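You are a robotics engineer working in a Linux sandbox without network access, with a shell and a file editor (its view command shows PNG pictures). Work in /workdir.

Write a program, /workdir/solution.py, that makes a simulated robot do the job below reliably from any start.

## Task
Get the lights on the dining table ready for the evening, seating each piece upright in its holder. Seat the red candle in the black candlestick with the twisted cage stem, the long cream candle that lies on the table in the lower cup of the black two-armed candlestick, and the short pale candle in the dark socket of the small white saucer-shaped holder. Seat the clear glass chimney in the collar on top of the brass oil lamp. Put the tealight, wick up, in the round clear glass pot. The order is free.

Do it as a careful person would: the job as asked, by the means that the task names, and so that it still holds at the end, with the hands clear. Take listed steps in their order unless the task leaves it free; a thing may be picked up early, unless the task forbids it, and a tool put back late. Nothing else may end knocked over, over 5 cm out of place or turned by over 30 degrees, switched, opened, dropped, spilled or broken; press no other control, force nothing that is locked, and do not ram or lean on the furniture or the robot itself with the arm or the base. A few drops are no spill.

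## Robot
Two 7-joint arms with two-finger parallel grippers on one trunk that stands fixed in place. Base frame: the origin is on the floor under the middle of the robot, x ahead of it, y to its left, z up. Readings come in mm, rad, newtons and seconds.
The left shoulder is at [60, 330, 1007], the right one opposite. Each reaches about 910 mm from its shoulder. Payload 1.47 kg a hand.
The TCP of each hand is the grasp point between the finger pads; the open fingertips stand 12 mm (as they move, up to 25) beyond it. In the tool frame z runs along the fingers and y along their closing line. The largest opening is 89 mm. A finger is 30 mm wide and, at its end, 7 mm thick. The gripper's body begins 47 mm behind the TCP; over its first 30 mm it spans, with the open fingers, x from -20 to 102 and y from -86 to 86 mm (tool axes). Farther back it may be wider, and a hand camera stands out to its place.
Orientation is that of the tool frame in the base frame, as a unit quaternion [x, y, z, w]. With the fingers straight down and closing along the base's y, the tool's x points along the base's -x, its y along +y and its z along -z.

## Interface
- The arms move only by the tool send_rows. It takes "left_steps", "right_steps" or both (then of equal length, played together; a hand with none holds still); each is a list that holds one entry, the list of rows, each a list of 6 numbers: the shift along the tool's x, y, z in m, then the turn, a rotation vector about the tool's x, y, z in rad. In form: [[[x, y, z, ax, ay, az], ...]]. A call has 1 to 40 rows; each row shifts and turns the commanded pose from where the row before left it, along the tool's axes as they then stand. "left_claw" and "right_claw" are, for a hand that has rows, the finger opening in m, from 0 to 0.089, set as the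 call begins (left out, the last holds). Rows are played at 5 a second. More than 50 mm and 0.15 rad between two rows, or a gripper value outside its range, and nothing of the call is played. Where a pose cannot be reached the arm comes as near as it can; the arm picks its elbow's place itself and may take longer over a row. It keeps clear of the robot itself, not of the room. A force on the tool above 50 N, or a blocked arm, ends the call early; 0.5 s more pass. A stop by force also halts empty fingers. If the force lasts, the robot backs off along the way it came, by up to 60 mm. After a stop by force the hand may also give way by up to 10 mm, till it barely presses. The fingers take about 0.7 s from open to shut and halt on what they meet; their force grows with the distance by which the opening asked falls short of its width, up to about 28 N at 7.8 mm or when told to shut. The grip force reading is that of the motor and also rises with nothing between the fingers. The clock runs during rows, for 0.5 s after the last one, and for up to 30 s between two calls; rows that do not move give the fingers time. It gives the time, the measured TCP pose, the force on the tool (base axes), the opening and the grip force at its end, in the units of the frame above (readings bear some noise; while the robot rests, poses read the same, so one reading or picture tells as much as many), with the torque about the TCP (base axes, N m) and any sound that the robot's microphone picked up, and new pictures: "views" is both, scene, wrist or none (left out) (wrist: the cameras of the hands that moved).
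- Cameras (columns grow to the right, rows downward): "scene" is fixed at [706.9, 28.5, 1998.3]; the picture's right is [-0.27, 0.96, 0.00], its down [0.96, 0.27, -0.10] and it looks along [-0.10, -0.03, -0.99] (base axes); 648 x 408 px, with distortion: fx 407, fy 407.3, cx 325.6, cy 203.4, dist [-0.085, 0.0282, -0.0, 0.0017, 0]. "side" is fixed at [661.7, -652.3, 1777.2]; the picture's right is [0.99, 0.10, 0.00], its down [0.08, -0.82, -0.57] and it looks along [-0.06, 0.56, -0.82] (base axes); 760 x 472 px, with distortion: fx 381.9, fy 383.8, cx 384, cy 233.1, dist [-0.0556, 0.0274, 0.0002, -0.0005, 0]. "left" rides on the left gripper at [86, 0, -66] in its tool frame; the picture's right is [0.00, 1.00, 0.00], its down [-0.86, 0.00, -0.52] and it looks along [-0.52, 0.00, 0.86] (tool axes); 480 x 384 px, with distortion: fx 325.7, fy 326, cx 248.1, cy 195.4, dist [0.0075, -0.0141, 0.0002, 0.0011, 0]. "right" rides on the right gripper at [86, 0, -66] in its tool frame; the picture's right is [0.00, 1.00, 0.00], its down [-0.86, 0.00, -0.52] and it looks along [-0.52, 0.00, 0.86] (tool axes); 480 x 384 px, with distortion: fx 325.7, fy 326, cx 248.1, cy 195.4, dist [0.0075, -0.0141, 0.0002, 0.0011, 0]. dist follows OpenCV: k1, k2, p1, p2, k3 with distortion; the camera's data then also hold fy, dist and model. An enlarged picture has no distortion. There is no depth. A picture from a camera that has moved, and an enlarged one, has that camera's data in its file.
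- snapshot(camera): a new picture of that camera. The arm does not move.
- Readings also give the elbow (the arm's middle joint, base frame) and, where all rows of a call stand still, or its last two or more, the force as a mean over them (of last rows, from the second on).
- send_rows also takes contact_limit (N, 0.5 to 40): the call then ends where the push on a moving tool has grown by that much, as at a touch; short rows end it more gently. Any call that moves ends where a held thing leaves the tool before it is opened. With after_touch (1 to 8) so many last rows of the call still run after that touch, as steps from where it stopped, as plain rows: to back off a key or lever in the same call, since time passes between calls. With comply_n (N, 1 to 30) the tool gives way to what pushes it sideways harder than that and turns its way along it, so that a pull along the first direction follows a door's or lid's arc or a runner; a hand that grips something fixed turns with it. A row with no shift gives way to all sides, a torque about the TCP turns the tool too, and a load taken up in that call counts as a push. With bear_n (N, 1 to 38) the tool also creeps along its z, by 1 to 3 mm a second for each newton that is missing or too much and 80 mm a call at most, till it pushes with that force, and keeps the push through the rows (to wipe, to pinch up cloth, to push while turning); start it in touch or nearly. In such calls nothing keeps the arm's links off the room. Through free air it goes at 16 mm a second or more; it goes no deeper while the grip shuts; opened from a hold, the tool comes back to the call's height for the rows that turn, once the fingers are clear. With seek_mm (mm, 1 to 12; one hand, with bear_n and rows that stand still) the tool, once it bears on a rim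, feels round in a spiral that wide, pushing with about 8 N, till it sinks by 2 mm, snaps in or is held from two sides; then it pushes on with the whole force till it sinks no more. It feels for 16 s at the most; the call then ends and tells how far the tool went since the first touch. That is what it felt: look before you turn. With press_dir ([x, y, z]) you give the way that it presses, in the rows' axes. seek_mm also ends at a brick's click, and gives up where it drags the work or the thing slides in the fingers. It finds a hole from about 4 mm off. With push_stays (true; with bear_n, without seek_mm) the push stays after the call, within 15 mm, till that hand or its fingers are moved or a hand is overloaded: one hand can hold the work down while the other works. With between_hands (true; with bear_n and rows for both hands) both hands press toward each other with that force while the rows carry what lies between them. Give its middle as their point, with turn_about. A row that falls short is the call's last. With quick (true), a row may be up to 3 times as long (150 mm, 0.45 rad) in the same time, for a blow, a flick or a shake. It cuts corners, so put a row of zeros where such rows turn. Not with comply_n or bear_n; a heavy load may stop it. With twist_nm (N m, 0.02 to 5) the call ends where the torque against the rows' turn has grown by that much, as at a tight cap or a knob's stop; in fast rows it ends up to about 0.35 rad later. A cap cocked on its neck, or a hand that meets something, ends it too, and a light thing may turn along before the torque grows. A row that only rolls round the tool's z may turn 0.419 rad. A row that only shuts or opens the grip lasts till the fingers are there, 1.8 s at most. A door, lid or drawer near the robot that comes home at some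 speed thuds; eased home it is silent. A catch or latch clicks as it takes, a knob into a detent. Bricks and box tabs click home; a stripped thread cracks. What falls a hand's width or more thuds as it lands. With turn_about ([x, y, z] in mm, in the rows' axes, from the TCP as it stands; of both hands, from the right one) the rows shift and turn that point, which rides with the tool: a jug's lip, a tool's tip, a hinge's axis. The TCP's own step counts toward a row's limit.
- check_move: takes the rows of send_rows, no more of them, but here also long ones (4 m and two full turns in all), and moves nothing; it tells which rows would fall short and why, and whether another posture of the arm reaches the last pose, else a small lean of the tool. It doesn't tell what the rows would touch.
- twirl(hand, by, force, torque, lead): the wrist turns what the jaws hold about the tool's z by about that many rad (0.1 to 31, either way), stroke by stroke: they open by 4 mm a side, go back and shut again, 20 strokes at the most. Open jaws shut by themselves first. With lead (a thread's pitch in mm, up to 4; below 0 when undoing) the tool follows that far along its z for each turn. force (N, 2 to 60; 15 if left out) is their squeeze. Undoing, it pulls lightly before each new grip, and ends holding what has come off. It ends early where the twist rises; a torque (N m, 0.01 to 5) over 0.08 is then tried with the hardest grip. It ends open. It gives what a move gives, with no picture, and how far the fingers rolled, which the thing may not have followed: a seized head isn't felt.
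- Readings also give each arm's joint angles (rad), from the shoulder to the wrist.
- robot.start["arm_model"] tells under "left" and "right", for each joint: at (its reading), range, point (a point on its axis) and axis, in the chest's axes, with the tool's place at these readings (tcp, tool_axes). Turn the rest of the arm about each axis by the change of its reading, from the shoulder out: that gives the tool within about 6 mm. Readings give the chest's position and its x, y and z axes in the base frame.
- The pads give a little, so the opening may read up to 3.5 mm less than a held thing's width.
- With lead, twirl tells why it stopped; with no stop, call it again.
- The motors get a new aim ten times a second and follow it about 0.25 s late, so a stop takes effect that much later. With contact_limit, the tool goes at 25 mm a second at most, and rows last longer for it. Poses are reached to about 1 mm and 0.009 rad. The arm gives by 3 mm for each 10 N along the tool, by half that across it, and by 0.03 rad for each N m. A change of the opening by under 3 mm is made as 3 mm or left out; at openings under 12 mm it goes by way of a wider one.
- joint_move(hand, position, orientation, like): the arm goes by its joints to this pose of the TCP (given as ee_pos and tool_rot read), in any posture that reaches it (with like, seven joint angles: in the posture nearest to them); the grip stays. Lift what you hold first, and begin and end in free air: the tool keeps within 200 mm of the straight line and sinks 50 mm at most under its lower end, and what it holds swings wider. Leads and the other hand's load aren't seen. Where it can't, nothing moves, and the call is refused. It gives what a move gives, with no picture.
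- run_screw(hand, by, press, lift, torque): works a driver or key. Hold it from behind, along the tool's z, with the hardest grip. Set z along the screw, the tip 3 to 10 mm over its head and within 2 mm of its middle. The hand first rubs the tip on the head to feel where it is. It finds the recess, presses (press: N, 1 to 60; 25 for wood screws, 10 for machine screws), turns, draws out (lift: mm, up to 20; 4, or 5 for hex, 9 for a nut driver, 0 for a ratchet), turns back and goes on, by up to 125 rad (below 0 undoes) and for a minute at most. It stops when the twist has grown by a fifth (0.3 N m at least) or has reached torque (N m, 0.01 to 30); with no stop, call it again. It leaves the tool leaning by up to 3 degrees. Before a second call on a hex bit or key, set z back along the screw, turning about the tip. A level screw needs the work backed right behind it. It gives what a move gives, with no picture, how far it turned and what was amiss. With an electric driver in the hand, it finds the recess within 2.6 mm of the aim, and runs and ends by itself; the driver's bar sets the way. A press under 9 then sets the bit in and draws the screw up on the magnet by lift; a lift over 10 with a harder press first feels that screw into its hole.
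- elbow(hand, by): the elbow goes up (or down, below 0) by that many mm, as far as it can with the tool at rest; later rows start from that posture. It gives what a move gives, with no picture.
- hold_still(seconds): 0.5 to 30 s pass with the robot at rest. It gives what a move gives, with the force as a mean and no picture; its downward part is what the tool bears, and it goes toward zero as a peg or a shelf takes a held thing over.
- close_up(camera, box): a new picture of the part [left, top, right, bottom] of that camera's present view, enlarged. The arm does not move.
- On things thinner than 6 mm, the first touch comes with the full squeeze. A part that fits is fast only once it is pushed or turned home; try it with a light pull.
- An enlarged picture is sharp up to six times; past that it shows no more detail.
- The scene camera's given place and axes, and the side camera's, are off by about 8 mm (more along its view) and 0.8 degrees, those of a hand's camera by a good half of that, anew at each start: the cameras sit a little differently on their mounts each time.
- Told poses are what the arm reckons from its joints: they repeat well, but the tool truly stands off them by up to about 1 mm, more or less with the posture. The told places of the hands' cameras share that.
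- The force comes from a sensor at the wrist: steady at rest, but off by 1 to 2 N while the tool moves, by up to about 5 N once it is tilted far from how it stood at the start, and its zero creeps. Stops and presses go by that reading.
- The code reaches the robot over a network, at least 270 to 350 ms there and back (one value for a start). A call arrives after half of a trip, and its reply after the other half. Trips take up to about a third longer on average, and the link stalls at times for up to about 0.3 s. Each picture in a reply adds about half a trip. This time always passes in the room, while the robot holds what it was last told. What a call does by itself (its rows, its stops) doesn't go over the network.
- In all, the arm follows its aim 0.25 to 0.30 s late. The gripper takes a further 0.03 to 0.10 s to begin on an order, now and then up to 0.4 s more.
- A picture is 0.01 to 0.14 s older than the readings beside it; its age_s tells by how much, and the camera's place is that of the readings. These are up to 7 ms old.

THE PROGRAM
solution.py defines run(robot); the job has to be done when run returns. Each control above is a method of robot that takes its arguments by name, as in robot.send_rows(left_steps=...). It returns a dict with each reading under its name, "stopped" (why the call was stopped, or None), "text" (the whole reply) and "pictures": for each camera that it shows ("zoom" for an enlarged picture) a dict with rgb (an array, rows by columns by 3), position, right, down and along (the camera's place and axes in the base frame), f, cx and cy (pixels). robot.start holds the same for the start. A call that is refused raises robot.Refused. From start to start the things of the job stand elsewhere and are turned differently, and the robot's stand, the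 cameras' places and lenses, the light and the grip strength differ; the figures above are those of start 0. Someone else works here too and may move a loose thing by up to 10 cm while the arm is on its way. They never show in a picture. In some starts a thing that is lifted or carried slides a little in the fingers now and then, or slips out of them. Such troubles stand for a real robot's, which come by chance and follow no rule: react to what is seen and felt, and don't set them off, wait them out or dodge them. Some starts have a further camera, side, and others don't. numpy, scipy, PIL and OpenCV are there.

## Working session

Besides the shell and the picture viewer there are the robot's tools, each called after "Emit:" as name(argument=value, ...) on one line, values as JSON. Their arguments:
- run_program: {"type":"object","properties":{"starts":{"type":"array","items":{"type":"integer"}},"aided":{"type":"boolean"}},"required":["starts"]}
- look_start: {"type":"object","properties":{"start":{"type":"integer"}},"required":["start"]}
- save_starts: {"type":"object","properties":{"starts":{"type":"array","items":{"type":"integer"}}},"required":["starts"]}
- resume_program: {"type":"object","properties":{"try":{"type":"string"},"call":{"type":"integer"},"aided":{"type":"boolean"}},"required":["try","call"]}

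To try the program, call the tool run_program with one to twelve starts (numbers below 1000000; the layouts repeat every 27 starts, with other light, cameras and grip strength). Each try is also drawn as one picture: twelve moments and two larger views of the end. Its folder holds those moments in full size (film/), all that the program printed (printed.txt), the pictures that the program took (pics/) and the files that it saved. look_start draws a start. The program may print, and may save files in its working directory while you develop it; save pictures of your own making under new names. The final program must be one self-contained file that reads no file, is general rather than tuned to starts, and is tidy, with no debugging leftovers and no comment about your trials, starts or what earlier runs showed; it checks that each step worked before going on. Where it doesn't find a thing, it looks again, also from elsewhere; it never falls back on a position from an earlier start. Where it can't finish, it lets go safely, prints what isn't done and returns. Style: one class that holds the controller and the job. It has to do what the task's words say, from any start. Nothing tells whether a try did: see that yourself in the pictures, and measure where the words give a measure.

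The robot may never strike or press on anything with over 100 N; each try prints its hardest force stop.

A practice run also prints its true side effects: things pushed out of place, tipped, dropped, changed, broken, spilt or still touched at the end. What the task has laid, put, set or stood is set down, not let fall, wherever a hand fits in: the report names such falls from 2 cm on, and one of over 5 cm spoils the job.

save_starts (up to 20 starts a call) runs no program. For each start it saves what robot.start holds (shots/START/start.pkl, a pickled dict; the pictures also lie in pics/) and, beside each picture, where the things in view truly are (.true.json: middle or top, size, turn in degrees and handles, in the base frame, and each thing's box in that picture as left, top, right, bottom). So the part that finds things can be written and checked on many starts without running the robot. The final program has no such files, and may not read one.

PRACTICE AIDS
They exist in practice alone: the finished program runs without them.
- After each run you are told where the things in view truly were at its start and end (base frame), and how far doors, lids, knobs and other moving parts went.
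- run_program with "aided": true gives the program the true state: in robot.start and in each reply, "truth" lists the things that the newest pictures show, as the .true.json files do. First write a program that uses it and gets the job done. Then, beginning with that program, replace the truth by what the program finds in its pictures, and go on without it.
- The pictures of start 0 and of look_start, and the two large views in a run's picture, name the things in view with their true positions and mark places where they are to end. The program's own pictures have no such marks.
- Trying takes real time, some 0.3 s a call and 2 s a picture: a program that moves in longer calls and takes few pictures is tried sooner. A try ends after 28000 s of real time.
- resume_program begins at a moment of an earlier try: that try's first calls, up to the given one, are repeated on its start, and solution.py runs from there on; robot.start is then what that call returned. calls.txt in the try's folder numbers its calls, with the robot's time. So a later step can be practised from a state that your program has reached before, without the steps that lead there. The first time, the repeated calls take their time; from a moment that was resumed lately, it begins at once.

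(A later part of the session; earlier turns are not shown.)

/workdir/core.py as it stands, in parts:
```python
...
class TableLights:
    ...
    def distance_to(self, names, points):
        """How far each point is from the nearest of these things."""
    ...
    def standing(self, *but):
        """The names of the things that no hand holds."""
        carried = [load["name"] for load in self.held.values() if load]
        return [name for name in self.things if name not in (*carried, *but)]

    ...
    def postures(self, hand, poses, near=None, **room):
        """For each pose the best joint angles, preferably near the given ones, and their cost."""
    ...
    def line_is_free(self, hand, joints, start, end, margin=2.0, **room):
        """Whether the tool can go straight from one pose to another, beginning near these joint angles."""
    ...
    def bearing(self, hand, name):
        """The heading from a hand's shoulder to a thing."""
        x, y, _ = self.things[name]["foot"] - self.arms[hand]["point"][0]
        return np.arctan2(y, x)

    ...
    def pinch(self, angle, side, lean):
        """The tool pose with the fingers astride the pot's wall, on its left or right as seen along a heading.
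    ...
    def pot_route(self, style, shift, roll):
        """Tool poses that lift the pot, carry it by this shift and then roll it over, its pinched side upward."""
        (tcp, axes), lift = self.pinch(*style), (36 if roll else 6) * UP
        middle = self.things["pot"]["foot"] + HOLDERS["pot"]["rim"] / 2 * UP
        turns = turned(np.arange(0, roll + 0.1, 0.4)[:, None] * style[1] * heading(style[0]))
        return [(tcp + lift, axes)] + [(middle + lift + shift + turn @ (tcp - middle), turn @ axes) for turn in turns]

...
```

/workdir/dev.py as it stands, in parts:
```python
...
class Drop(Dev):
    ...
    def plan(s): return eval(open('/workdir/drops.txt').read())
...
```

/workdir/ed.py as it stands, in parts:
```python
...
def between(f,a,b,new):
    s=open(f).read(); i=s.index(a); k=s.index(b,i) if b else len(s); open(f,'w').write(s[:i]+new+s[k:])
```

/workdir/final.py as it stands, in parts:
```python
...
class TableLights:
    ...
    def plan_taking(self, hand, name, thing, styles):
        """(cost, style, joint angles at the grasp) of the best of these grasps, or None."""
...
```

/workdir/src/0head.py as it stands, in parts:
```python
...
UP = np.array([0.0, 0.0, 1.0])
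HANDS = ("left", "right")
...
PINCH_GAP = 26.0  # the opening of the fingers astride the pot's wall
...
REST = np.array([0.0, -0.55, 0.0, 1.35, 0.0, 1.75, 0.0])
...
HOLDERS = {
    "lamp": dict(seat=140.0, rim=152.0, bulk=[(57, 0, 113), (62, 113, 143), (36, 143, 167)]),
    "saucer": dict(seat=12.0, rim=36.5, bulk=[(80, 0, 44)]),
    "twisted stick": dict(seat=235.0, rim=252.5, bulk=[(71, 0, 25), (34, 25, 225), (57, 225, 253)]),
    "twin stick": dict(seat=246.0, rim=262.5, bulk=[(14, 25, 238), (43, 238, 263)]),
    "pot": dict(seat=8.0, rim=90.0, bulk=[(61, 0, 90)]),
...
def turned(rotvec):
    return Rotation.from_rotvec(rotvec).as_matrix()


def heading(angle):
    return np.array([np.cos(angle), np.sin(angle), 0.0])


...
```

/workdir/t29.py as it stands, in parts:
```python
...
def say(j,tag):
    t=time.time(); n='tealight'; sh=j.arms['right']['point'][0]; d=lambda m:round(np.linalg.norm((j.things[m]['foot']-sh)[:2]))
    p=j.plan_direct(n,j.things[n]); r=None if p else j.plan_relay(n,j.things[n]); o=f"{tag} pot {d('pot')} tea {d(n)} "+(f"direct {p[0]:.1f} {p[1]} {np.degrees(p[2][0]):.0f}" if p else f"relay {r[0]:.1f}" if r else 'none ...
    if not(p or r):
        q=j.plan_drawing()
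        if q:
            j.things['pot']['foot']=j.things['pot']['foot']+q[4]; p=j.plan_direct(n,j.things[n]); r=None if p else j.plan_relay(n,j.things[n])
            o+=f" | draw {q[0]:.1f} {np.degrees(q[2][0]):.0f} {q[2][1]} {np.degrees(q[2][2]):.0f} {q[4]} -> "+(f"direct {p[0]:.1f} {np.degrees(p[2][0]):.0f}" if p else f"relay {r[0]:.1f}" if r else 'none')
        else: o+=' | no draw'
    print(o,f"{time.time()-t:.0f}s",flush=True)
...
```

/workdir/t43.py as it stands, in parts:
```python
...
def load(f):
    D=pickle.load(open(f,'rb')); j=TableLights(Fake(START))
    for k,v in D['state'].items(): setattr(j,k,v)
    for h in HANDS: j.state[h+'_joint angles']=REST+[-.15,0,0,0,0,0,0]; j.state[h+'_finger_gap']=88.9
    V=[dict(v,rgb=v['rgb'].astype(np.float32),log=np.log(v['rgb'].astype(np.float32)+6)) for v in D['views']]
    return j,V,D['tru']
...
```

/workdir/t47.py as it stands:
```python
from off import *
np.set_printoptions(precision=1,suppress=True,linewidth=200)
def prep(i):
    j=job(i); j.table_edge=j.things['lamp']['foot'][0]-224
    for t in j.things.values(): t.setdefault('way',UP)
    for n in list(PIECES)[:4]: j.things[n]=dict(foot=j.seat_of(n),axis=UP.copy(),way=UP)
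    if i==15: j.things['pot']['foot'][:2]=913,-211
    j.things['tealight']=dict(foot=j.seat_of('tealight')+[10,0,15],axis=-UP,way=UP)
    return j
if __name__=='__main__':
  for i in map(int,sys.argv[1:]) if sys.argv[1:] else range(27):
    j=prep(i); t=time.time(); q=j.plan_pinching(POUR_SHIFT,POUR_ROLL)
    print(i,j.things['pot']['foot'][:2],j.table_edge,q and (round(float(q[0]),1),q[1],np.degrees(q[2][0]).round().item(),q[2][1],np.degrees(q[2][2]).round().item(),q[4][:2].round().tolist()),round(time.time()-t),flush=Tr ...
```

```bash
cd /workdir && cat > t48.py <<'E'
from t47 import *
for i in (9,26,15):
    j=prep(i); hand='right'; room=dict(gap=PINCH_GAP, load=None, skip="pot", touch="pot"); print('==',i)
    styles=[(j.bearing(hand,'pot')+side*swing,side,lean) for side,swing,lean in product((1,-1),(0,.25,.5,.75),np.radians([30,40,50,60,70]))]
    poses=[j.pinch(*s) for s in styles]; J,c=j.postures(hand,poses,REST,**room); print(c.reshape(8,5))
    for turn in np.arange(-3,3.1,.6):
        shift=-150*heading(j.bearing(hand,'pot')+turn); track=j.things['pot']['foot']+shift+np.linspace(0,90,4)[:,None]*UP
        free=min(j.distance_to(j.standing('pot','tealight'),track).min(),track[0,0]-j.table_edge)
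        out=''
        if free>100:
          for k,(st,(tcp,axes),near,p) in enumerate(zip(styles,poses,J,c)):
            route=[(tcp+60*UP,axes),*j.pot_route(st,shift,2.0),(tcp+shift+60*UP,axes)]
            out+='.' if not np.isfinite(p) else next((str(n) for n,leg in enumerate(zip(route,route[1:])) if not j.line_is_free(hand,near,*leg,**room)),'Y')
            out+=' '*(k%5==4)
        print(round(turn,1),round(free),out)
E
timeout 560 python3 t48.py
```

```text
== 9
[[0.8 0.8 0.9 0.8 0.5]
 [0.8 0.7 1.5 1.4 0.5]
 [0.8 0.8 1.6 1.4 0.5]
 [0.9 0.8 0.7 0.7 0.5]
 [0.8 0.8 0.9 0.8 0.5]
 [0.8 0.7 1.5 1.3 0.5]
 [0.8 0.8 0.9 1.5 0.5]
 [0.9 0.8 0.7 0.7 0.5]]
-3.0 187 55566 34654 33543 54433 55544 34444 22333 33333 
-2.4 104 11511 65566 42654 Y5443 44444 42433 23333 33333 
-1.8 78 
-1.2 71 
-0.6 2 
0.0 -22 
0.6 6 
1.2 77 
1.8 165 34255 32455 23544 55443 62266 66266 62266 YY655 
2.4 241 45456 42554 33443 54333 62666 65655 32554 55443 
3.0 229 55556 34554 32443 54333 66654 35444 23443 44433 
== 26
[[0.8 0.9 0.9 0.7 0.5]
 [0.8 0.7 1.4 1.1 0.5]
 [0.8 0.9 1.  1.2 0.5]
 [0.8 0.8 0.7 0.6 0.5]
 [0.8 0.9 0.9 0.6 0.5]
 [0.8 0.7 1.4 1.1 0.5]
 [0.8 0.9 1.3 1.2 0.5]
 [0.8 0.8 0.7 0.6 0.5]]
-3.0 240 65566 34554 35443 54333 63554 35444 34433 44333 
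-2.4 154 65566 65566 3Y654 65443 52544 44433 33333 33333 
-1.8 109 62266 65266 62266 YY654 54244 42444 44433 44333 
-1.2 94 
-0.6 22 
0.0 -8 
0.6 14 
1.2 81 
1.8 169 33255 22455 25544 54433 16266 66266 62666 YY654 
2.4 248 44455 44544 25443 44333 66666 66766 4Y654 65443 
3.0 281 55566 24554 25433 44333 64655 35554 35443 54333 
== 15
[[inf inf inf inf inf]
 [inf inf 2.4 inf inf]
 [2.7 2.6 2.5 3.2 inf]
 [1.9 1.9 2.  3.  inf]
 [1.1 1.  2.  inf inf]
 [1.  1.  1.  3.  inf]
 [1.2 1.  0.9 1.8 inf]
 [inf inf inf 2.1 inf]]
-3.0 163 ..... ..1.. 1111. 1111. 111.. 1110. 1111. ...1. 
-2.4 81 
-1.8 0 
-1.2 1 
-0.6 2 
0.0 76 
0.6 161 ..... ..5.. 5443. 4333. 555.. 5540. 4433. ...3. 
1.2 231 ..... ..3.. 3332. 3222. 655.. 5440. 4443. ...2. 
1.8 272 ..... ..1.. 2211. 1111. 111.. 1110. 2211. ...1. 
2.4 248 ..... ..1.. 1111. 1111. 111.. 1110. 1111. ...1. 
3.0 196 ..... ..1.. 1111. 1111. 111.. 1110. 1111. ...1. 
```

```bash
cd /workdir && cat > t49.py <<'E'
from t47 import *
def route(self,style,shift,roll,k):
    (tcp, axes), lift = self.pinch(*style), 36 * UP
    middle = self.things["pot"]["foot"] + 45 * UP
    a=np.arange(0, roll + 0.1, 0.4)[:, None] * style[1]
    turns = turned(a*k*UP)@turned(a * heading(style[0]))
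    return [(tcp + 60*UP, axes),(tcp + lift, axes)] + [(middle + lift + shift + turn @ (tcp - middle), turn @ axes) for turn in turns]
for i in (15,9,26):
    j=prep(i); hand='right'; room=dict(gap=PINCH_GAP, load=None, skip="pot", touch="pot"); print('==',i)
    styles=[(j.bearing(hand,'pot')+side*swing,side,lean) for side,swing,lean in product((1,-1),(0,.25,.5),np.radians([30,40,50]))]
    poses=[j.pinch(*s) for s in styles]; J,c=j.postures(hand,poses,REST,**room)
    for turn,k in product((.6,1.2) if i==15 else (1.8,2.4),(-.3,-.15,0,.15,.3)):
        shift=-150*heading(j.bearing(hand,'pot')+turn); out=''
        for n,(st,near,p) in enumerate(zip(styles,J,c)):
            r=route(j,st,shift,2.0,k)
            out+='.' if not np.isfinite(p) else next((str(n) for n,leg in enumerate(zip(r,r[1:])) if not j.line_is_free(hand,near,*leg,**room)),'Y')
            out+=' '*(n%3==2)
        print(turn,k,out,flush=True)
E
timeout 560 python3 t49.py
```

```text
== 15
0.6 -0.3 ... ..6 YYY 665 555 555 
0.6 -0.15 ... ..6 YY5 555 555 544 
0.6 0 ... ..5 544 555 554 443 
0.6 0.15 ... ..4 443 554 544 433 
0.6 0.3 ... ..4 433 544 443 333 
1.2 -0.3 ... ..6 Y43 666 666 654 
1.2 -0.15 ... ..4 433 666 654 544 
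1.2 0 ... ..3 333 655 544 444 
1.2 0.15 ... ..3 332 554 444 433 
1.2 0.3 ... ..3 332 444 444 333 
== 9
1.8 -0.3 642 324 245 666 6Y2 Y62 
1.8 -0.15 442 324 245 YY3 662 622 
1.8 0 342 324 235 622 662 622 
1.8 0.15 342 325 234 522 622 322 
1.8 0.3 322 224 234 Y22 522 222 
2.4 -0.3 665 445 535 626 666 62Y 
2.4 -0.15 555 435 436 626 646 42Y 
2.4 0 454 425 334 626 656 325 
2.4 0.15 445 425 324 626 552 225 
2.4 0.3 452 224 323 625 322 224 
== 26
1.8 -0.3 444 324 255 163 YYY 6YY 
1.8 -0.15 342 324 255 163 662 626 
1.8 0 332 224 255 162 662 626 
1.8 0.15 332 225 254 162 622 522 
1.8 0.3 322 224 244 152 522 422 
2.4 -0.3 645 444 555 666 666 6YY 
2.4 -0.15 444 345 255 666 666 6YY 
2.4 0 444 445 254 666 66Y 4Y6 
2.4 0.15 345 224 244 636 366 355 
2.4 0.3 355 224 243 Y36 352 344 
```

```bash
cd /workdir && python3 - <<'E'
from ed import *
between('src/4plan.py','    def pot_route(','    def plan_taking(','''    def pot_route(self, style, shift, roll):
        """Tool poses that lift the pot, carry it by this shift and then roll it over, its pinched side upward.

        It is swung a little about the vertical as it rolls, which keeps the wrist within its range.
        """
        (tcp, axes), lift = self.pinch(*style), (36 if roll else 6) * UP
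        middle = self.things["pot"]["foot"] + HOLDERS["pot"]["rim"] / 2 * UP
        angles = style[1] * np.arange(0, roll + 0.1, 0.4)[:, None]
        turns = turned(-POUR_SWING * angles * UP) @ turned(angles * heading(style[0]))
        return [(tcp + lift, axes)] + [(middle + lift + shift + turn @ (tcp - middle), turn @ axes) for turn in turns]

    def pot_has_room(self, style, shift, roll):
        """Whether the table is free along the pot's route, and beyond its mouth if it is rolled over."""
        landing = shift + 60 * roll * heading(style[0] - style[1] * (np.pi / 2 + POUR_SWING * roll))
        track = self.things["pot"]["foot"] + 15 * UP + [shift / 2, shift, (shift + landing) / 2, landing]
        free = self.distance_to(self.standing("pot", "tealight" if roll else None), track)
        return min(*free, *track[:, 0] - self.table_edge) > 64 and (not roll or np.linalg.norm(landing) > 130)

    def plan_pinching(self, distance, roll):
        """(cost, hand, style, joint angles, shift) to carry the pot this far, best toward a shoulder, or None."""
        room, plans = dict(gap=PINCH_GAP, load=None, skip="pot", touch="pot"), []
        for hand in HANDS:
            bearing = self.bearing(hand, "pot")
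            styles = [(bearing + side * swing, side, lean)
                      for side, swing, lean in product((1, -1), (0, 0.25, 0.5), np.radians([30, 40, 50]))]
            joints, cost = self.postures(hand, [self.pinch(*style) for style in styles], REST, **room)
            plans += [(price + 5 * abs(turn), hand, style, near, -distance * heading(bearing + turn))
                      for style, near, price in zip(styles, joints, cost) if np.isfinite(price)
                      for turn in 0.6 * (np.arange(-4, 5) if roll else np.arange(-1, 2))]
        for cost, hand, style, near, shift in sorted(plans, key=lambda plan: plan[0]):
            tcp, axes = self.pinch(*style)
            route = [(tcp + 60 * UP, axes), *self.pot_route(style, shift, roll), (tcp + shift + 60 * UP, axes)]
            if self.pot_has_room(style, shift, roll) and all(self.line_is_free(hand, near, *leg, **room)
                                                             for leg in zip(route, route[1:])):
                return cost, hand, style, near, shift
        return None

''')
between('src/0head.py','POUR_SHIFT,','POSE = (','''POUR_SHIFT = 150.0  # how far the pot is carried aside to let out a tealight that has tipped over in it
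POUR_ROLL = 2.0  # how far it is rolled over there, in rad
POUR_SWING = 0.3  # how far it is swung about the vertical for each rad of that
''')
E
python3 build.py; awk 'length>120' final.py; timeout 400 python3 t47.py; sed -i 's/j.plan_drawing()/j.plan_pinching(POT_SHIFT,0.0)/' t29.py
```

```text
0 [ 862. -274.] 516.0 (0.8, 'right', 33.0, 1, 50.0, [-150.0, -10.0]) 0
1 [ 871. -251.] 516.0 (0.8, 'right', 34.0, 1, 50.0, [-149.0, -15.0]) 0
2 [ 801. -354.] 516.0 (0.7, 'right', -31.0, -1, 50.0, [-150.0, 5.0]) 0
3 [ 860. -210.] 566.0 (0.8, 'right', 37.0, 1, 50.0, [-148.0, -22.0]) 0
4 [ 818. -257.] 516.0 (0.7, 'right', 34.0, 1, 50.0, [-149.0, -14.0]) 0
5 [ 860. -372.] 516.0 (0.8, 'right', -32.0, -1, 50.0, [-150.0, 8.0]) 0
6 [ 793. -188.] 516.0 (0.7, 'right', 40.0, 1, 50.0, [-147.0, -29.0]) 0
7 [ 895. -338.] 516.0 (0.8, 'right', -29.0, -1, 50.0, [-150.0, 1.0]) 0
8 [ 784. -331.] 566.0 (3.7, 'right', -29.0, -1, 50.0, [-124.0, 85.0]) 0
9 [ 644. -317.] 516.0 (9.8, 'right', 1.0, -1, 30.0, [31.0, 147.0]) 0
10 [ 887. -296.] 566.0 (0.8, 'right', -26.0, -1, 50.0, [-150.0, -6.0]) 0
11 [ 871. -250.] 516.0 (0.8, 'right', 34.0, 1, 50.0, [-149.0, -15.0]) 0
12 [ 833. -163.] 516.0 (0.8, 'right', 41.0, 1, 50.0, [-147.0, -32.0]) 0
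13 [ 871. -384.] 516.0 (0.8, 'right', -32.0, -1, 50.0, [-150.0, 10.0]) 0
14 [ 820. -144.] 516.0 (0.8, 'right', -15.0, -1, 50.0, [-146.0, -36.0]) 0
15 [ 913. -211.] 516.0 (5.5, 'right', 37.0, 1, 50.0, [-111.0, -101.0]) 0
16 [ 811. -148.] 516.0 (0.8, 'right', -15.0, -1, 50.0, [-146.0, -35.0]) 0
17 [ 831. -229.] 566.0 (0.7, 'right', 36.0, 1, 50.0, [-149.0, -19.0]) 0
18 [ 807. -389.] 516.0 (0.7, 'right', -33.0, -1, 50.0, [-150.0, 12.0]) 0
19 [ 820. -251.] 516.0 (0.7, 'right', 35.0, 1, 50.0, [-149.0, -16.0]) 0
20 [ 863. -372.] 566.0 (0.8, 'right', -32.0, -1, 50.0, [-150.0, 8.0]) 0
21 [ 844. -292.] 516.0 (0.9, 'right', 17.0, 1, 30.0, [-150.0, -7.0]) 1
22 [ 911. -177.] 566.0 (0.9, 'right', 39.0, 1, 50.0, [-148.0, -27.0]) 0
23 [ 831. -377.] 516.0 (0.7, 'right', -32.0, -1, 50.0, [-150.0, 9.0]) 0
24 [ 861. -228.] 516.0 (0.8, 'right', 36.0, 1, 50.0, [-149.0, -19.0]) 0
25 [ 910. -293.] 566.0 (0.9, 'right', 31.0, 1, 50.0, [-150.0, -6.0]) 0
26 [ 658. -358.] 516.0 (6.8, 'right', -31.0, -1, 30.0, [-48.0, 142.0]) 0
```

```bash
cd /workdir && timeout 570 python3 t29.py b 2>&1 | cut -c1-150
```

```text
15 pot 870 tea 596 direct 5.1 right 44 1s
15 pot 880 tea 596 direct 6.5 right 40 1s
15 pot 890 tea 596 none | draw 1.1 36 1 40 [-29.7  -4.1  -0. ] -> direct 4.3 44 5s
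15 pot 905 tea 596 none | draw 1.7 36 1 30 [-29.7  -4.1  -0. ] -> direct 5.7 44 4s
15 pot 920 tea 596 none | no draw 4s
15 pot 930 tea 596 none | no draw 4s
2 pot 870 tea 541 direct 5.1 right 44 1s
2 pot 880 tea 541 direct 6.5 right 40 1s
2 pot 890 tea 541 none | draw 1.1 -31 -1 40 [-30.   1.  -0.] -> direct 4.3 44 7s
2 pot 905 tea 541 none | draw 1.7 -31 -1 30 [-30.   1.  -0.] -> direct 5.7 44 7s
2 pot 920 tea 541 none | no draw 6s
2 pot 930 tea 541 none | no draw 6s
13 pot 870 tea 566 direct 5.0 right 44 1s
13 pot 880 tea 566 direct 6.5 right 40 1s
13 pot 890 tea 566 none | draw 1.1 -32 -1 40 [-29.9   2.   -0. ] -> direct 4.3 44 5s
13 pot 905 tea 566 none | draw 1.7 -32 -1 30 [-29.9   2.   -0. ] -> direct 5.6 44 4s
13 pot 920 tea 566 none | no draw 4s
13 pot 930 tea 566 none | no draw 4s
22 pot 870 tea 553 direct 5.1 right 44 1s
22 pot 880 tea 553 direct 6.5 right 40 1s
22 pot 890 tea 553 none | draw 1.1 39 1 40 [-29.5  -5.3  -0. ] -> direct 4.3 44 7s
22 pot 905 tea 553 none | draw 1.7 39 1 30 [-29.5  -5.3  -0. ] -> direct 5.7 44 7s
22 pot 920 tea 553 none | no draw 6s
22 pot 930 tea 553 none | no draw 6s
```

Emit:
run_program(starts=[177,161,144,143], aided=true)

```text
start 177: the program ran to its end; ended at 560 s after 296 calls; force stops 0; side effects: glass pot was pushed out of place; picture: runs/050_start177/film.png
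truly, at the start (base frame, mm): spare candle middle [580.0, -120.0, 770.0], turned 180.0 degrees; twisted candlestick socket top [860.0, 200.0, 995.0], turned 180.0 degrees; spare candle middle [660.0, -200.0, 770.0], turned 180.0 degrees; twin candlestick low socket top [834.0, 18.0, 1006.0], turned 180.0 degrees; candle middle [590.0, 245.0, 770.0], turned 180.0 degrees; chamberstick socket top [710.0, 140.0, 772.0], turned 120.0 degrees; lamp chimney middle [588.0, 71.0, 845.0], turned -171.0 degrees; lamp gallery top [740.0, -100.0, 900.0], turned 180.0 degrees; tealight middle [646.0, -440.0, 767.0], turned 7.0 degrees; glass pot top [947.0, -209.0, 768.0], turned -5.0 degrees
truly, at the end (base frame, mm): spare candle middle [860.0, 200.0, 1095.0], turned 58.0 degrees; twisted candlestick socket top [860.0, 200.0, 995.0], turned 180.0 degrees; spare candle middle [833.0, 17.0, 1106.0], turned 118.0 degrees; twin candlestick low socket top [834.0, 18.0, 1006.0], turned 180.0 degrees; candle middle [711.0, 140.0, 837.0], turned 25.0 degrees; chamberstick socket top [710.0, 140.0, 772.0], turned 120.0 degrees; lamp chimney middle [740.0, -99.0, 985.0], turned 134.0 degrees; lamp gallery top [740.0, -100.0, 900.0], turned 180.0 degrees; tealight middle [914.0, -205.0, 775.0], turned 0.0 degrees; glass pot top [893.0, -202.0, 768.0], turned -28.0 degrees
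truly, parts that move: lamp wick wheel turns from 0 (shut) to 90 (open) degrees: 0 at the start, 0 to 0 on the way, 0 at the end
All five pieces are seated.
{'tealight', 'short candle', 'chimney', 'cream candle', 'red candle'} (array([ 914., -205.,  775.]), 0, 0.0) (array([ 893., -202.,  768.]), 0, -28.0)
Setback: no hand can move the pot
Setback: no hand can take the tealight and seat it
Setback: no hand can take the tealight and seat it
Setback: no hand can take the tealight and seat it
Setback: no hand can take the tealight and seat it
{'short candle', 'chimney', 'cream candle', 'red candle'} (array([ 914., -205.,  775.]), 0, 0.0) (array([ 893., -202.,  768.]), 0, -28.0)

start 161: the program ran to its end; ended at 1042 s after 507 calls; force stops 0; side effects: none; picture: runs/050_start161/film.png
truly, at the start (base frame, mm): spare candle middle [580.0, -70.0, 770.0], turned 180.0 degrees; twisted candlestick socket top [860.0, 250.0, 995.0], turned 180.0 degrees; spare candle middle [660.0, -150.0, 770.0], turned 180.0 degrees; twin candlestick low socket top [834.0, 68.0, 1006.0], turned 180.0 degrees; candle middle [590.0, 295.0, 770.0], turned 180.0 degrees; chamberstick socket top [710.0, 190.0, 772.0], turned 120.0 degrees; lamp chimney middle [723.0, 68.0, 845.0], turned 28.0 degrees; lamp gallery top [740.0, -50.0, 900.0], turned 180.0 degrees; tealight middle [768.0, -398.0, 767.0], turned 80.0 degrees; glass pot top [658.0, -358.0, 768.0], turned 15.0 degrees
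truly, at the end (base frame, mm): spare candle middle [862.0, 250.0, 1095.0], turned 68.0 degrees; twisted candlestick socket top [860.0, 250.0, 995.0], turned 180.0 degrees; spare candle middle [834.0, 67.0, 1106.0], turned 55.0 degrees; twin candlestick low socket top [834.0, 68.0, 1006.0], turned 180.0 degrees; candle middle [711.0, 189.0, 837.0], turned 30.0 degrees; chamberstick socket top [710.0, 190.0, 772.0], turned 120.0 degrees; lamp chimney middle [740.0, -50.0, 985.0], turned 44.0 degrees; lamp gallery top [740.0, -50.0, 900.0], turned 180.0 degrees; tealight middle [652.0, -363.0, 775.0], turned -118.0 degrees; glass pot top [643.0, -362.0, 768.0], turned 28.0 degrees
truly, parts that move: lamp wick wheel turns from 0 (shut) to 90 (open) degrees: 0 at the start, 0 to 0 on the way, 0 at the end
All five pieces are seated.
{'tealight', 'cream candle', 'chimney', 'short candle', 'red candle'} (array([ 653., -356.,  775.]), 0, -7.0) (array([ 646., -357.,  768.]), 0, 28.0)
{'tealight', 'cream candle', 'chimney', 'short candle', 'red candle'} (array([ 652., -363.,  775.]), 0, -118.0) (array([ 643., -362.,  768.]), 0, 28.0)

start 144: the program ran to its end; ended at 1198 s after 593 calls; force stops 0; side effects: lamp chimney was dropped, not set down; picture: runs/050_start144/film.png
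truly, at the start (base frame, mm): spare candle middle [580.0, -70.0, 770.0], turned 180.0 degrees; twisted candlestick socket top [860.0, 250.0, 995.0], turned 180.0 degrees; spare candle middle [660.0, -150.0, 770.0], turned 180.0 degrees; twin candlestick low socket top [834.0, 68.0, 1006.0], turned 180.0 degrees; candle middle [590.0, 295.0, 770.0], turned 180.0 degrees; chamberstick socket top [710.0, 190.0, 772.0], turned 120.0 degrees; lamp chimney middle [660.0, 60.0, 845.0], turned 85.0 degrees; lamp gallery top [740.0, -50.0, 900.0], turned 180.0 degrees; tealight middle [646.0, -418.0, 767.0], turned 133.0 degrees; glass pot top [644.0, -317.0, 768.0], turned -178.0 degrees
truly, at the end (base frame, mm): spare candle middle [860.0, 249.0, 1095.0], turned 68.0 degrees; twisted candlestick socket top [860.0, 250.0, 995.0], turned 180.0 degrees; spare candle middle [834.0, 68.0, 1106.0], turned 60.0 degrees; twin candlestick low socket top [834.0, 68.0, 1006.0], turned 180.0 degrees; candle middle [712.0, 191.0, 837.0], turned 39.0 degrees; chamberstick socket top [711.0, 192.0, 772.0], turned 111.0 degrees; lamp chimney middle [643.0, 68.0, 786.0], turned 31.0 degrees; lamp gallery top [740.0, -50.0, 900.0], turned 180.0 degrees; tealight middle [648.0, -327.0, 775.0], turned -38.0 degrees; glass pot top [640.0, -328.0, 768.0], turned 180.0 degrees
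truly, parts that move: lamp wick wheel turns from 0 (shut) to 90 (open) degrees: 0 at the start, 0 to 0 on the way, 0 at the end
Setback: the chimney is not seen in its holder
Setback: no hand can take the chimney and seat it
Setback: no hand can take the chimney and seat it
Setback: no hand can take the chimney and seat it
Setback: no hand can take the chimney and seat it
Not seated: chimney
{'short candle', 'red candle', 'cream candle', 'tealight'} (array([ 651., -322.,  775.]), 0, 8.0) (array([ 643., -322.,  768.]), 0, -179.0)
{'short candle', 'red candle', 'cream candle', 'tealight'} (array([ 648., -327.,  775.]), 0, -38.0) (array([ 640., -328.,  768.]), 0, 180.0)

start 143: the program ran to its end; ended at 1586 s after 706 calls; force stops 0; side effects: glass pot was pushed out of place; picture: runs/050_start143/film.png
truly, at the start (base frame, mm): spare candle middle [630.0, -20.0, 770.0], turned -180.0 degrees; twisted candlestick socket top [910.0, 300.0, 995.0], turned -180.0 degrees; spare candle middle [710.0, -100.0, 770.0], turned -180.0 degrees; twin candlestick low socket top [884.0, 118.0, 1006.0], turned 180.0 degrees; candle middle [640.0, 345.0, 770.0], turned -180.0 degrees; chamberstick socket top [760.0, 240.0, 772.0], turned 120.0 degrees; lamp chimney middle [604.0, 219.0, 845.0], turned -58.0 degrees; lamp gallery top [790.0, 0.0, 900.0], turned 180.0 degrees; tealight middle [850.0, -480.0, 767.0], turned 153.0 degrees; glass pot top [784.0, -331.0, 768.0], turned 55.0 degrees
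truly, at the end (base frame, mm): spare candle middle [909.0, 300.0, 1095.0], turned 80.0 degrees; twisted candlestick socket top [910.0, 300.0, 995.0], turned -180.0 degrees; spare candle middle [884.0, 118.0, 1106.0], turned 55.0 degrees; twin candlestick low socket top [884.0, 118.0, 1006.0], turned -180.0 degrees; candle middle [759.0, 241.0, 837.0], turned 35.0 degrees; chamberstick socket top [760.0, 240.0, 772.0], turned 120.0 degrees; lamp chimney middle [790.0, 0.0, 985.0], turned -20.0 degrees; lamp gallery top [790.0, 0.0, 900.0], turned -180.0 degrees; tealight middle [705.0, -318.0, 775.0], turned 39.0 degrees; glass pot top [697.0, -318.0, 768.0], turned 61.0 degrees
truly, parts that move: lamp wick wheel turns from 0 (shut) to 90 (open) degrees: 0 at the start, 0 to 0 on the way, 0 at the end
All five pieces are seated.
{'red candle', 'chimney', 'short candle', 'cream candle', 'tealight'} (array([ 705., -283.,  775.]), 0, 139.0) (array([ 696., -286.,  768.]), 0, 58.0)
{'red candle', 'chimney', 'short candle', 'cream candle', 'tealight'} (array([ 705., -318.,  775.]), 0, 39.0) (array([ 697., -318.,  768.]), 0, 61.0)
```

```bash
cd /workdir; sed -n 28,75p runs/050_start144/calls.txt | tr '\n' ';'; echo; ls runs/050_start144/pics | grep png | sed -n 15,40p | tr '\n' ' '; for s in 177 143; do echo; echo == $s; grep -v "direct\|relay\|looked\|took" runs/050_start$s/dev.txt | sed 's/array//g; s/np.float64//g' | cut -c1-200; done
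```

```text
28 52.3 s joint_move;29 52.6 s close_up;30 53.2 s close_up;31 83.7 s close_up;32 84.3 s close_up;33 87.6 s send_rows;34 89.9 s joint_move;35 90.3 s close_up;36 90.8 s close_up;37 91.4 s snapshot;38 95.5 s send_rows;39 95.8 s snapshot;40 99.6 s send_rows;41 102.3 s send_rows;42 104.0 s send_rows;43 107.2 s send_rows;44 109.5 s joint_move;45 109.8 s close_up;46 110.3 s close_up;47 111.0 s snapshot;48 117.4 s send_rows;49 119.9 s joint_move;50 120.2 s snapshot;51 120.8 s close_up;52 126.0 s send_rows;53 126.4 s snapshot;54 126.9 s close_up;55 131.1 s send_rows;56 134.6 s send_rows;57 136.1 s send_rows;58 136.5 s snapshot;59 137.1 s close_up;60 141.6 s send_rows;61 142.7 s send_rows;62 143.1 s snapshot;63 143.6 s close_up;64 147.9 s send_rows;65 148.2 s snapshot;66 148.8 s close_up;67 152.8 s send_rows;68 156.2 s send_rows;69 157.8 s send_rows;70 158.2 s snapshot;71 158.7 s close_up;72 163.0 s send_rows;73 164.1 s send_rows;74 164.5 s snapshot;75 165.1 s close_up;
037_zoom.png 038_zoom.png 039_zoom.png 041_zoom.png 045_zoom.png 046_zoom.png 047_left.png 050_left.png 058_zoom.png 059_zoom.png 060_left.png 064_left.png 065_zoom.png 068_left.png 069_zoom.png 074_left.png 075_zoom.png 079_left.png 080_zoom.png 082_left.png 083_zoom.png 088_left.png 089_zoom.png 093_left.png 094_zoom.png 099_left.png 
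== 177
[241 476s] ---- pour (([ 909., -216.,  768.]), 0, -16.0)
[243 476s] pinch ((1.355158421712391), 'right', ((0.6349517976173104), 1, (0.8726646259971648)), ([ 0.1 ,  1.02,  0.12,  1.09,  0.33,  0.38, -0.82]), ([-148.64,  -20.18,   -0.  ]))
[251 493s]   stopped send_rows stopped in row 9 (right hand): the held thing left the tool; the commanded 
[252 494s]   stopped send_rows stopped in row 1 (right hand): the held thing left the tool; the commanded 
[257 499s] poured (([ 893., -202.,  768.]), 0, -28.0) (([ 914., -205.,  775.]), 0, 0.0)
[286 548s]   find tealight 0.98 (([ 913.03, -204.33,  775.25]), ([0., 0., 1.])) (([ 914., -205.,  775.]), 0, 0.0)
[286 548s] ---- pour (([ 893., -202.,  768.]), 0, -28.0)
[288 548s] pinch None
[288 548s] !! tealight no hand can move the pot
[288 548s] poured (([ 893., -202.,  768.]), 0, -28.0) (([ 914., -205.,  775.]), 0, 0.0)
[290 548s] !! tealight no hand can take the tealight and seat it
[292 548s] !! tealight no hand can take the tealight and seat it
[294 548s] !! tealight no hand can take the tealight and seat it
[296 548s] !! tealight no hand can take the tealight and seat it

== 143
[243 489s] ---- pour (([ 783., -331.,  768.]), 0, 55.0)
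[245 489s] pinch ((3.707301308109778), 'right', ((-0.5020087995093145), -1, (0.8726646259971648)), ([ 0.27,  0.61, -0.4 ,  1.87, -0.37,  0.02,  0.94]), ([-123.63,   84.94,   -0.  ]))
[254 514s]   stopped send_rows stopped in row 28 (right hand): the held thing left the tool; the commanded
[254 514s]    out (([ 791., -327.,  810.]), 1, 147.0) (([ 696., -286.,  768.]), 0, 58.0) (([ 705., -283.,  775.]), 0, 139.0)
[262 533s] poured (([ 696., -286.,  768.]), 0, 58.0) (([ 705., -283.,  775.]), 0, 139.0)
[291 586s]   find tealight 0.99 (([ 707.01, -282.29,  775.61]), ([0., 0., 1.])) (([ 705., -283.,  775.]), 0, 139.0)
[291 586s] ---- pour (([ 696., -286.,  768.]), 0, 58.0)
[293 586s] pinch ((9.815348057155271), 'right', ((0.07542657326233021), -1, (0.5235987755982988)), ([ 0.1 ,  0.65, -0.31,  2.17, -0.5 , -0.81,  0.53]), ([ 22.98, 148.23,  -0.  ]))
[316 658s]   stopped send_rows stopped in row 35 (right hand): the force on the tool changed by as much as
[321 663s] poured (([ 737., -174.,  846.]), 0, 34.0) (([ 729., -163.,  823.]), 97, -141.0)
[351 716s]   find tealight 0.83 (([641.31, -39.13, 767.61]), ([ 0.,  0., -1.])) (([ 729., -163.,  823.]), 97, -141.0)
[353 716s] take tealight left 33.0 6 -40.0 [ 0.37  0.85  0.13  2.   -0.24 -0.68 -0.03]
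[365 746s] lay down left
[368 756s]   stopped send_rows stopped in row 18 (left hand): the force on the tool changed by as much as 
[376 769s] take tealight right 25.0 7.5 180.0 [0.23 0.64 0.04 1.72 0.6  0.75 1.39]
[384 785s] pinch ((9.817310029571987), 'right', ((0.06124052197575023), -1, (0.5235987755982988)), ([ 0.09,  0.66, -0.32,  2.16, -0.5 , -0.8 ,  0.54]), ([ 25.08, 147.89,  -0.  ]))
[443 918s]   find tealight 0.73 (([632.33, -98.9 , 778.61]), ([-0.02, -1.  ,  0.  ])) (([ 632., -100.,  778.]), 90, 1.0)
[445 918s] take tealight right 25.0 7.5 180.0 [0.23 0.64 0.05 1.72 0.6  0.74 1.41]
[453 963s] pinch ((9.817921083031603), 'right', ((0.05064125265915195), -1, (0.5235987755982988)), ([ 0.09,  0.66, -0.32,  2.16, -0.5 , -0.8 ,  0.55]), ([ 26.64, 147.62,  -0.  ]))
[478 1036s]   stopped send_rows stopped in row 36 (right hand): the force on the tool changed by as much as
[513 1096s]   find tealight 0.73 (([632.53, -98.83, 778.61]), ([-0.03, -1.  ,  0.  ])) (([ 632., -100.,  778.]), 90, 1.0)
[515 1096s] take tealight right 25.0 7.5 180.0 [0.23 0.64 0.05 1.73 0.6  0.73 1.42]
[523 1142s] pinch ((9.818189059051104), 'right', ((0.04205406713947326), -1, (0.5235987755982988)), ([ 0.08,  0.66, -0.33,  2.17, -0.5 , -0.81,  0.55]), ([ 27.91, 147.38,  -0.  ]))
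[546 1213s]   stopped send_rows stopped in row 39 (right hand): the force on the tool changed by as much as
[581 1272s]   find tealight 0.73 (([632.27, -98.93, 778.61]), ([-0.02, -1.  ,  0.  ])) (([ 632., -100.,  778.]), 90, 1.0)
[583 1272s] take tealight right 25.0 7.5 180.0 [0.23 0.65 0.05 1.72 0.6  0.74 1.41]
[591 1318s] pinch ((9.819582248093704), 'right', ((0.030668026712742665), -1, (0.5235987755982988)), ([ 0.07,  0.66, -0.33,  2.16, -0.51, -0.8 ,  0.55]), ([ 29.59, 147.05,  -0.  ]))
[650 1450s]   find tealight 0.71 (([632.  , -98.84, 778.61]), ([-0.03, -1.  ,  0.  ])) (([ 632., -100.,  778.]), 90, 1.0)
[652 1450s] take tealight right 25.0 7.5 180.0 [0.23 0.64 0.05 1.73 0.6  0.73 1.42]
[665 1508s] lay down right
[668 1517s]   stopped send_rows stopped in row 11 (right hand): the force on the tool changed by as much as
[677 1530s] take tealight right 68.0 5 30.0 [ 0.21  0.55  0.16  1.99 -0.06  0.22 -0.13]
[697 1570s]   stopped send_rows stopped in row 30 (right hand): the force on the tool changed by as much as
[697 1570s]  lower 21.3 [0.3, 0.3, 0.0]
```

View /workdir/runs/050_start144/film.png

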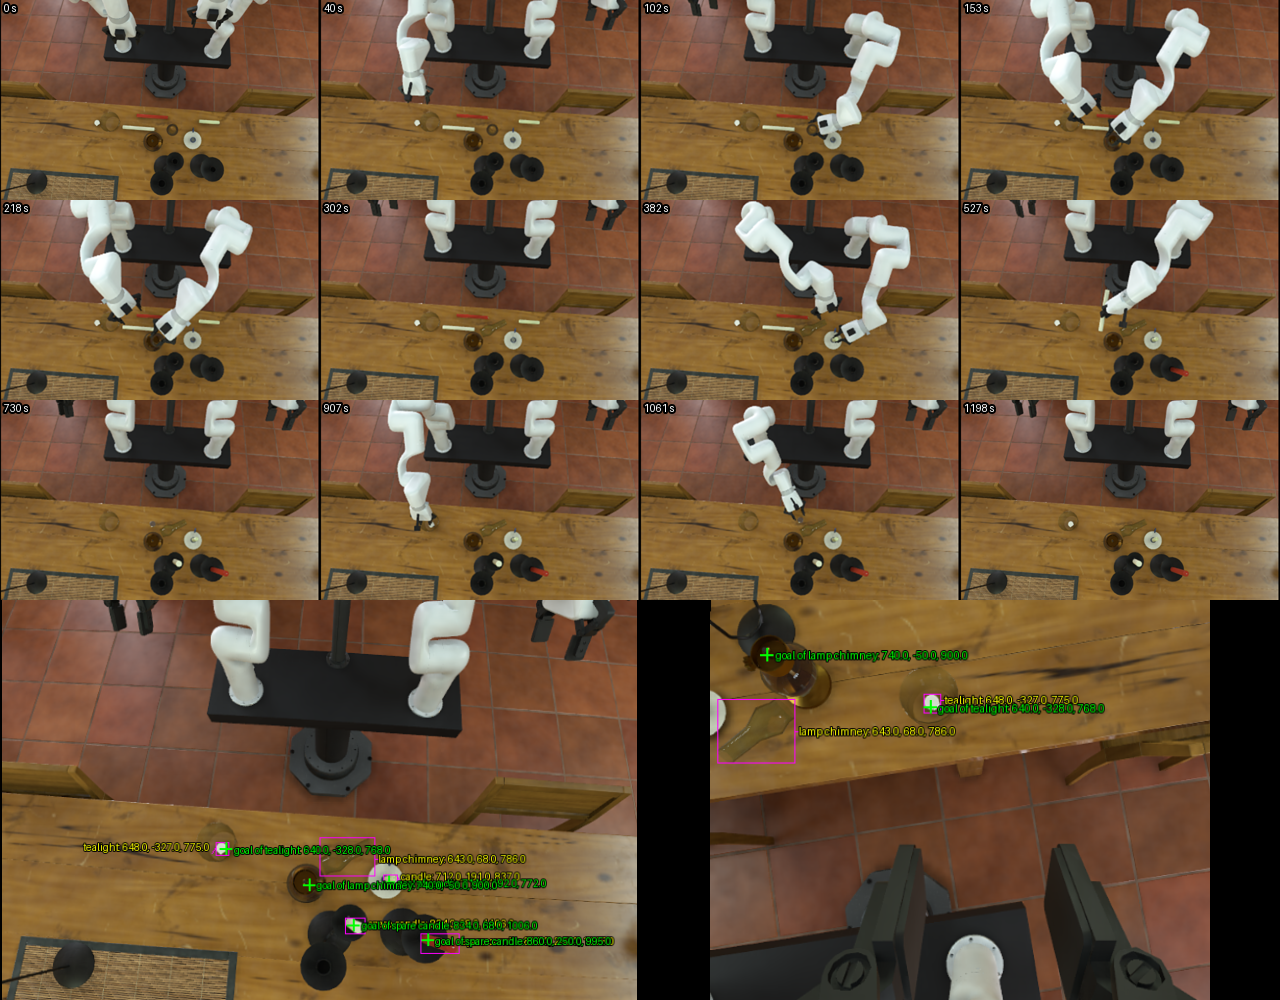

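```bash
cd /workdir && sed -n 76,112p runs/050_start144/calls.txt | tr '\n' ';'; echo; ls runs/050_start144/pics | grep png | sed -n 40,62p | tr '\n' ' '; ls runs/050_start144; python3 - <<'E'
import pickle,numpy as np
from core import *
np.set_printoptions(precision=3,suppress=True,linewidth=200)
f=open('runs/050_start144/states.pkl','rb'); last=None
while True:
    n,b=pickle.load(f)
    if n>112: break
    s=pickle.loads(b); l=s['held']['left']
    if l:
        k=(tuple(l['foot'].round(1)),tuple(s['things']['lamp']['foot'].round(1)))
        if k!=last: print(n,l['foot'].round(1),l['axis'],l['width'],s['things']['lamp']['foot'].round(1)); last=k
print(s['mounts'],s['table'])
E
cat > mm.py <<'E'
import cv2,numpy as np,sys
d,out,cols=sys.argv[1],sys.argv[2],int(sys.argv[3]); fs=sys.argv[4:]; w=1440//cols; h=int(w*.9); ims=[]
for f in fs:
    im=cv2.imread(f'runs/{d}/pics/{f}.png'); k=min(w/im.shape[1],h/im.shape[0]); im=cv2.resize(im,None,fx=k,fy=k,interpolation=cv2.INTER_AREA)
    c=np.zeros((h,w,3),np.uint8); c[:im.shape[0],:im.shape[1]]=im[:h,:w]; cv2.putText(c,f,(4,16),0,.6,(255,255,255),2); ims.append(c)
ims+=[0*ims[0]]*(-len(ims)%cols)
cv2.imwrite(out,np.vstack([np.hstack(ims[i:i+cols]) for i in range(0,len(ims),cols)]))
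E
python3 mm.py 050_start144 v/a144.png 4 064_left 065_zoom 068_left 069_zoom 074_left 075_zoom 079_left 080_zoom 082_left 083_zoom 088_left 089_zoom
```

```text
76 169.3 s send_rows;77 172.8 s send_rows;78 174.3 s send_rows;79 174.7 s snapshot;80 175.2 s close_up;81 179.6 s send_rows;82 180.9 s send_rows;83 181.3 s snapshot;84 181.9 s close_up;85 186.0 s send_rows;86 187.2 s send_rows;87 187.5 s snapshot;88 188.1 s close_up;89 192.8 s send_rows;90 195.4 s send_rows;91 196.7 s send_rows;92 197.1 s snapshot;93 197.6 s close_up;94 202.2 s send_rows;95 204.9 s send_rows;96 206.2 s send_rows;97 206.5 s snapshot;98 207.1 s close_up;99 211.3 s send_rows;100 212.5 s send_rows;101 212.8 s snapshot;102 213.4 s close_up;103 217.7 s send_rows;104 218.8 s send_rows;105 219.2 s snapshot;106 219.8 s close_up;107 223.9 s send_rows;108 225.0 s send_rows;109 225.4 s snapshot;110 225.9 s close_up;111 230.1 s send_rows;112 231.2 s send_rows;
099_left.png 100_zoom.png 103_left.png 104_zoom.png 108_left.png 109_zoom.png 114_left.png 115_zoom.png 120_left.png 121_zoom.png 124_left.png 125_zoom.png 129_left.png 130_zoom.png 133_left.png 134_zoom.png 138_left.png 139_zoom.png 146_zoom.png 147_left.png 153_left.png 155_left.png 157_left.png calls.txt
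dev.txt
film
film.png
log.pkl
pics
printed.txt
solution.py
states.pkl
surv0375.pkl
surv0515.pkl
43 [88.7 -0.  86.3] [-0.741  0.    -0.671] 44.9 [741.  -50.  758.2]
48 [88.7 -0.  86.3] [-0.741  0.    -0.671] 44.9 [741.5 -50.7 758.2]
52 [118.4  -0.9 109.3] [-0.752  0.005 -0.659] 44.9 [740.1 -45.4 759.4]
55 [118.1  -1.  109.4] [-0.749  0.006 -0.662] 44.9 [738.8 -44.7 759.8]
60 [118.9  -0.8 108.5] [-0.753  0.004 -0.658] 44.9 [737.3 -44.8 760.2]
64 [117.9  -0.7 110.2] [-0.744  0.004 -0.668] 44.9 [738.  -42.9 759.8]
67 [117.9  -0.7 109.5] [-0.744  0.004 -0.669] 44.9 [737.5 -42.3 759.4]
72 [117.1  -0.6 109.5] [-0.741  0.004 -0.671] 44.9 [736.7 -39.  760. ]
76 [117.9  -0.6 109.3] [-0.744  0.004 -0.668] 44.9 [735.9 -37.  759.8]
81 [117.9  -0.5 109.7] [-0.745  0.003 -0.668] 44.9 [736.8 -33.4 760.4]
85 [117.7  -0.6 109.5] [-0.743  0.004 -0.669] 44.9 [736.  -29.6 761.5]
89 [118.2  -0.5 109.5] [-0.747  0.004 -0.665] 44.9 [736.2 -27.5 763.1]
94 [118.1  -0.5 109.1] [-0.745  0.004 -0.667] 44.9 [736.5 -24.9 764.2]
99 [117.7  -0.5 110.1] [-0.743  0.004 -0.67 ] 44.9 [735.9 -21.4 766. ]
103 [117.5  -0.5 109.7] [-0.743  0.004 -0.669] 44.9 [733.6 -18.  765.5]
107 [116.8  -0.4 110.5] [-0.735  0.004 -0.678] 44.9 [731.4 -14.7 766.3]
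111 [117.3  -0.4 110.1] [-0.735  0.004 -0.678] 44.9 [731.9 -11.8 767.2]
{'left': array([ 0.902,  1.388,  0.674,  0.006, -0.005, -0.001]), 'right': array([-5.628,  2.101, -0.378,  0.006, -0.003,  0.005]), 'scene': array([ 4.485,  5.433,  6.048, -0.005,  0.004, -0.004])} 758.2160262121333
```

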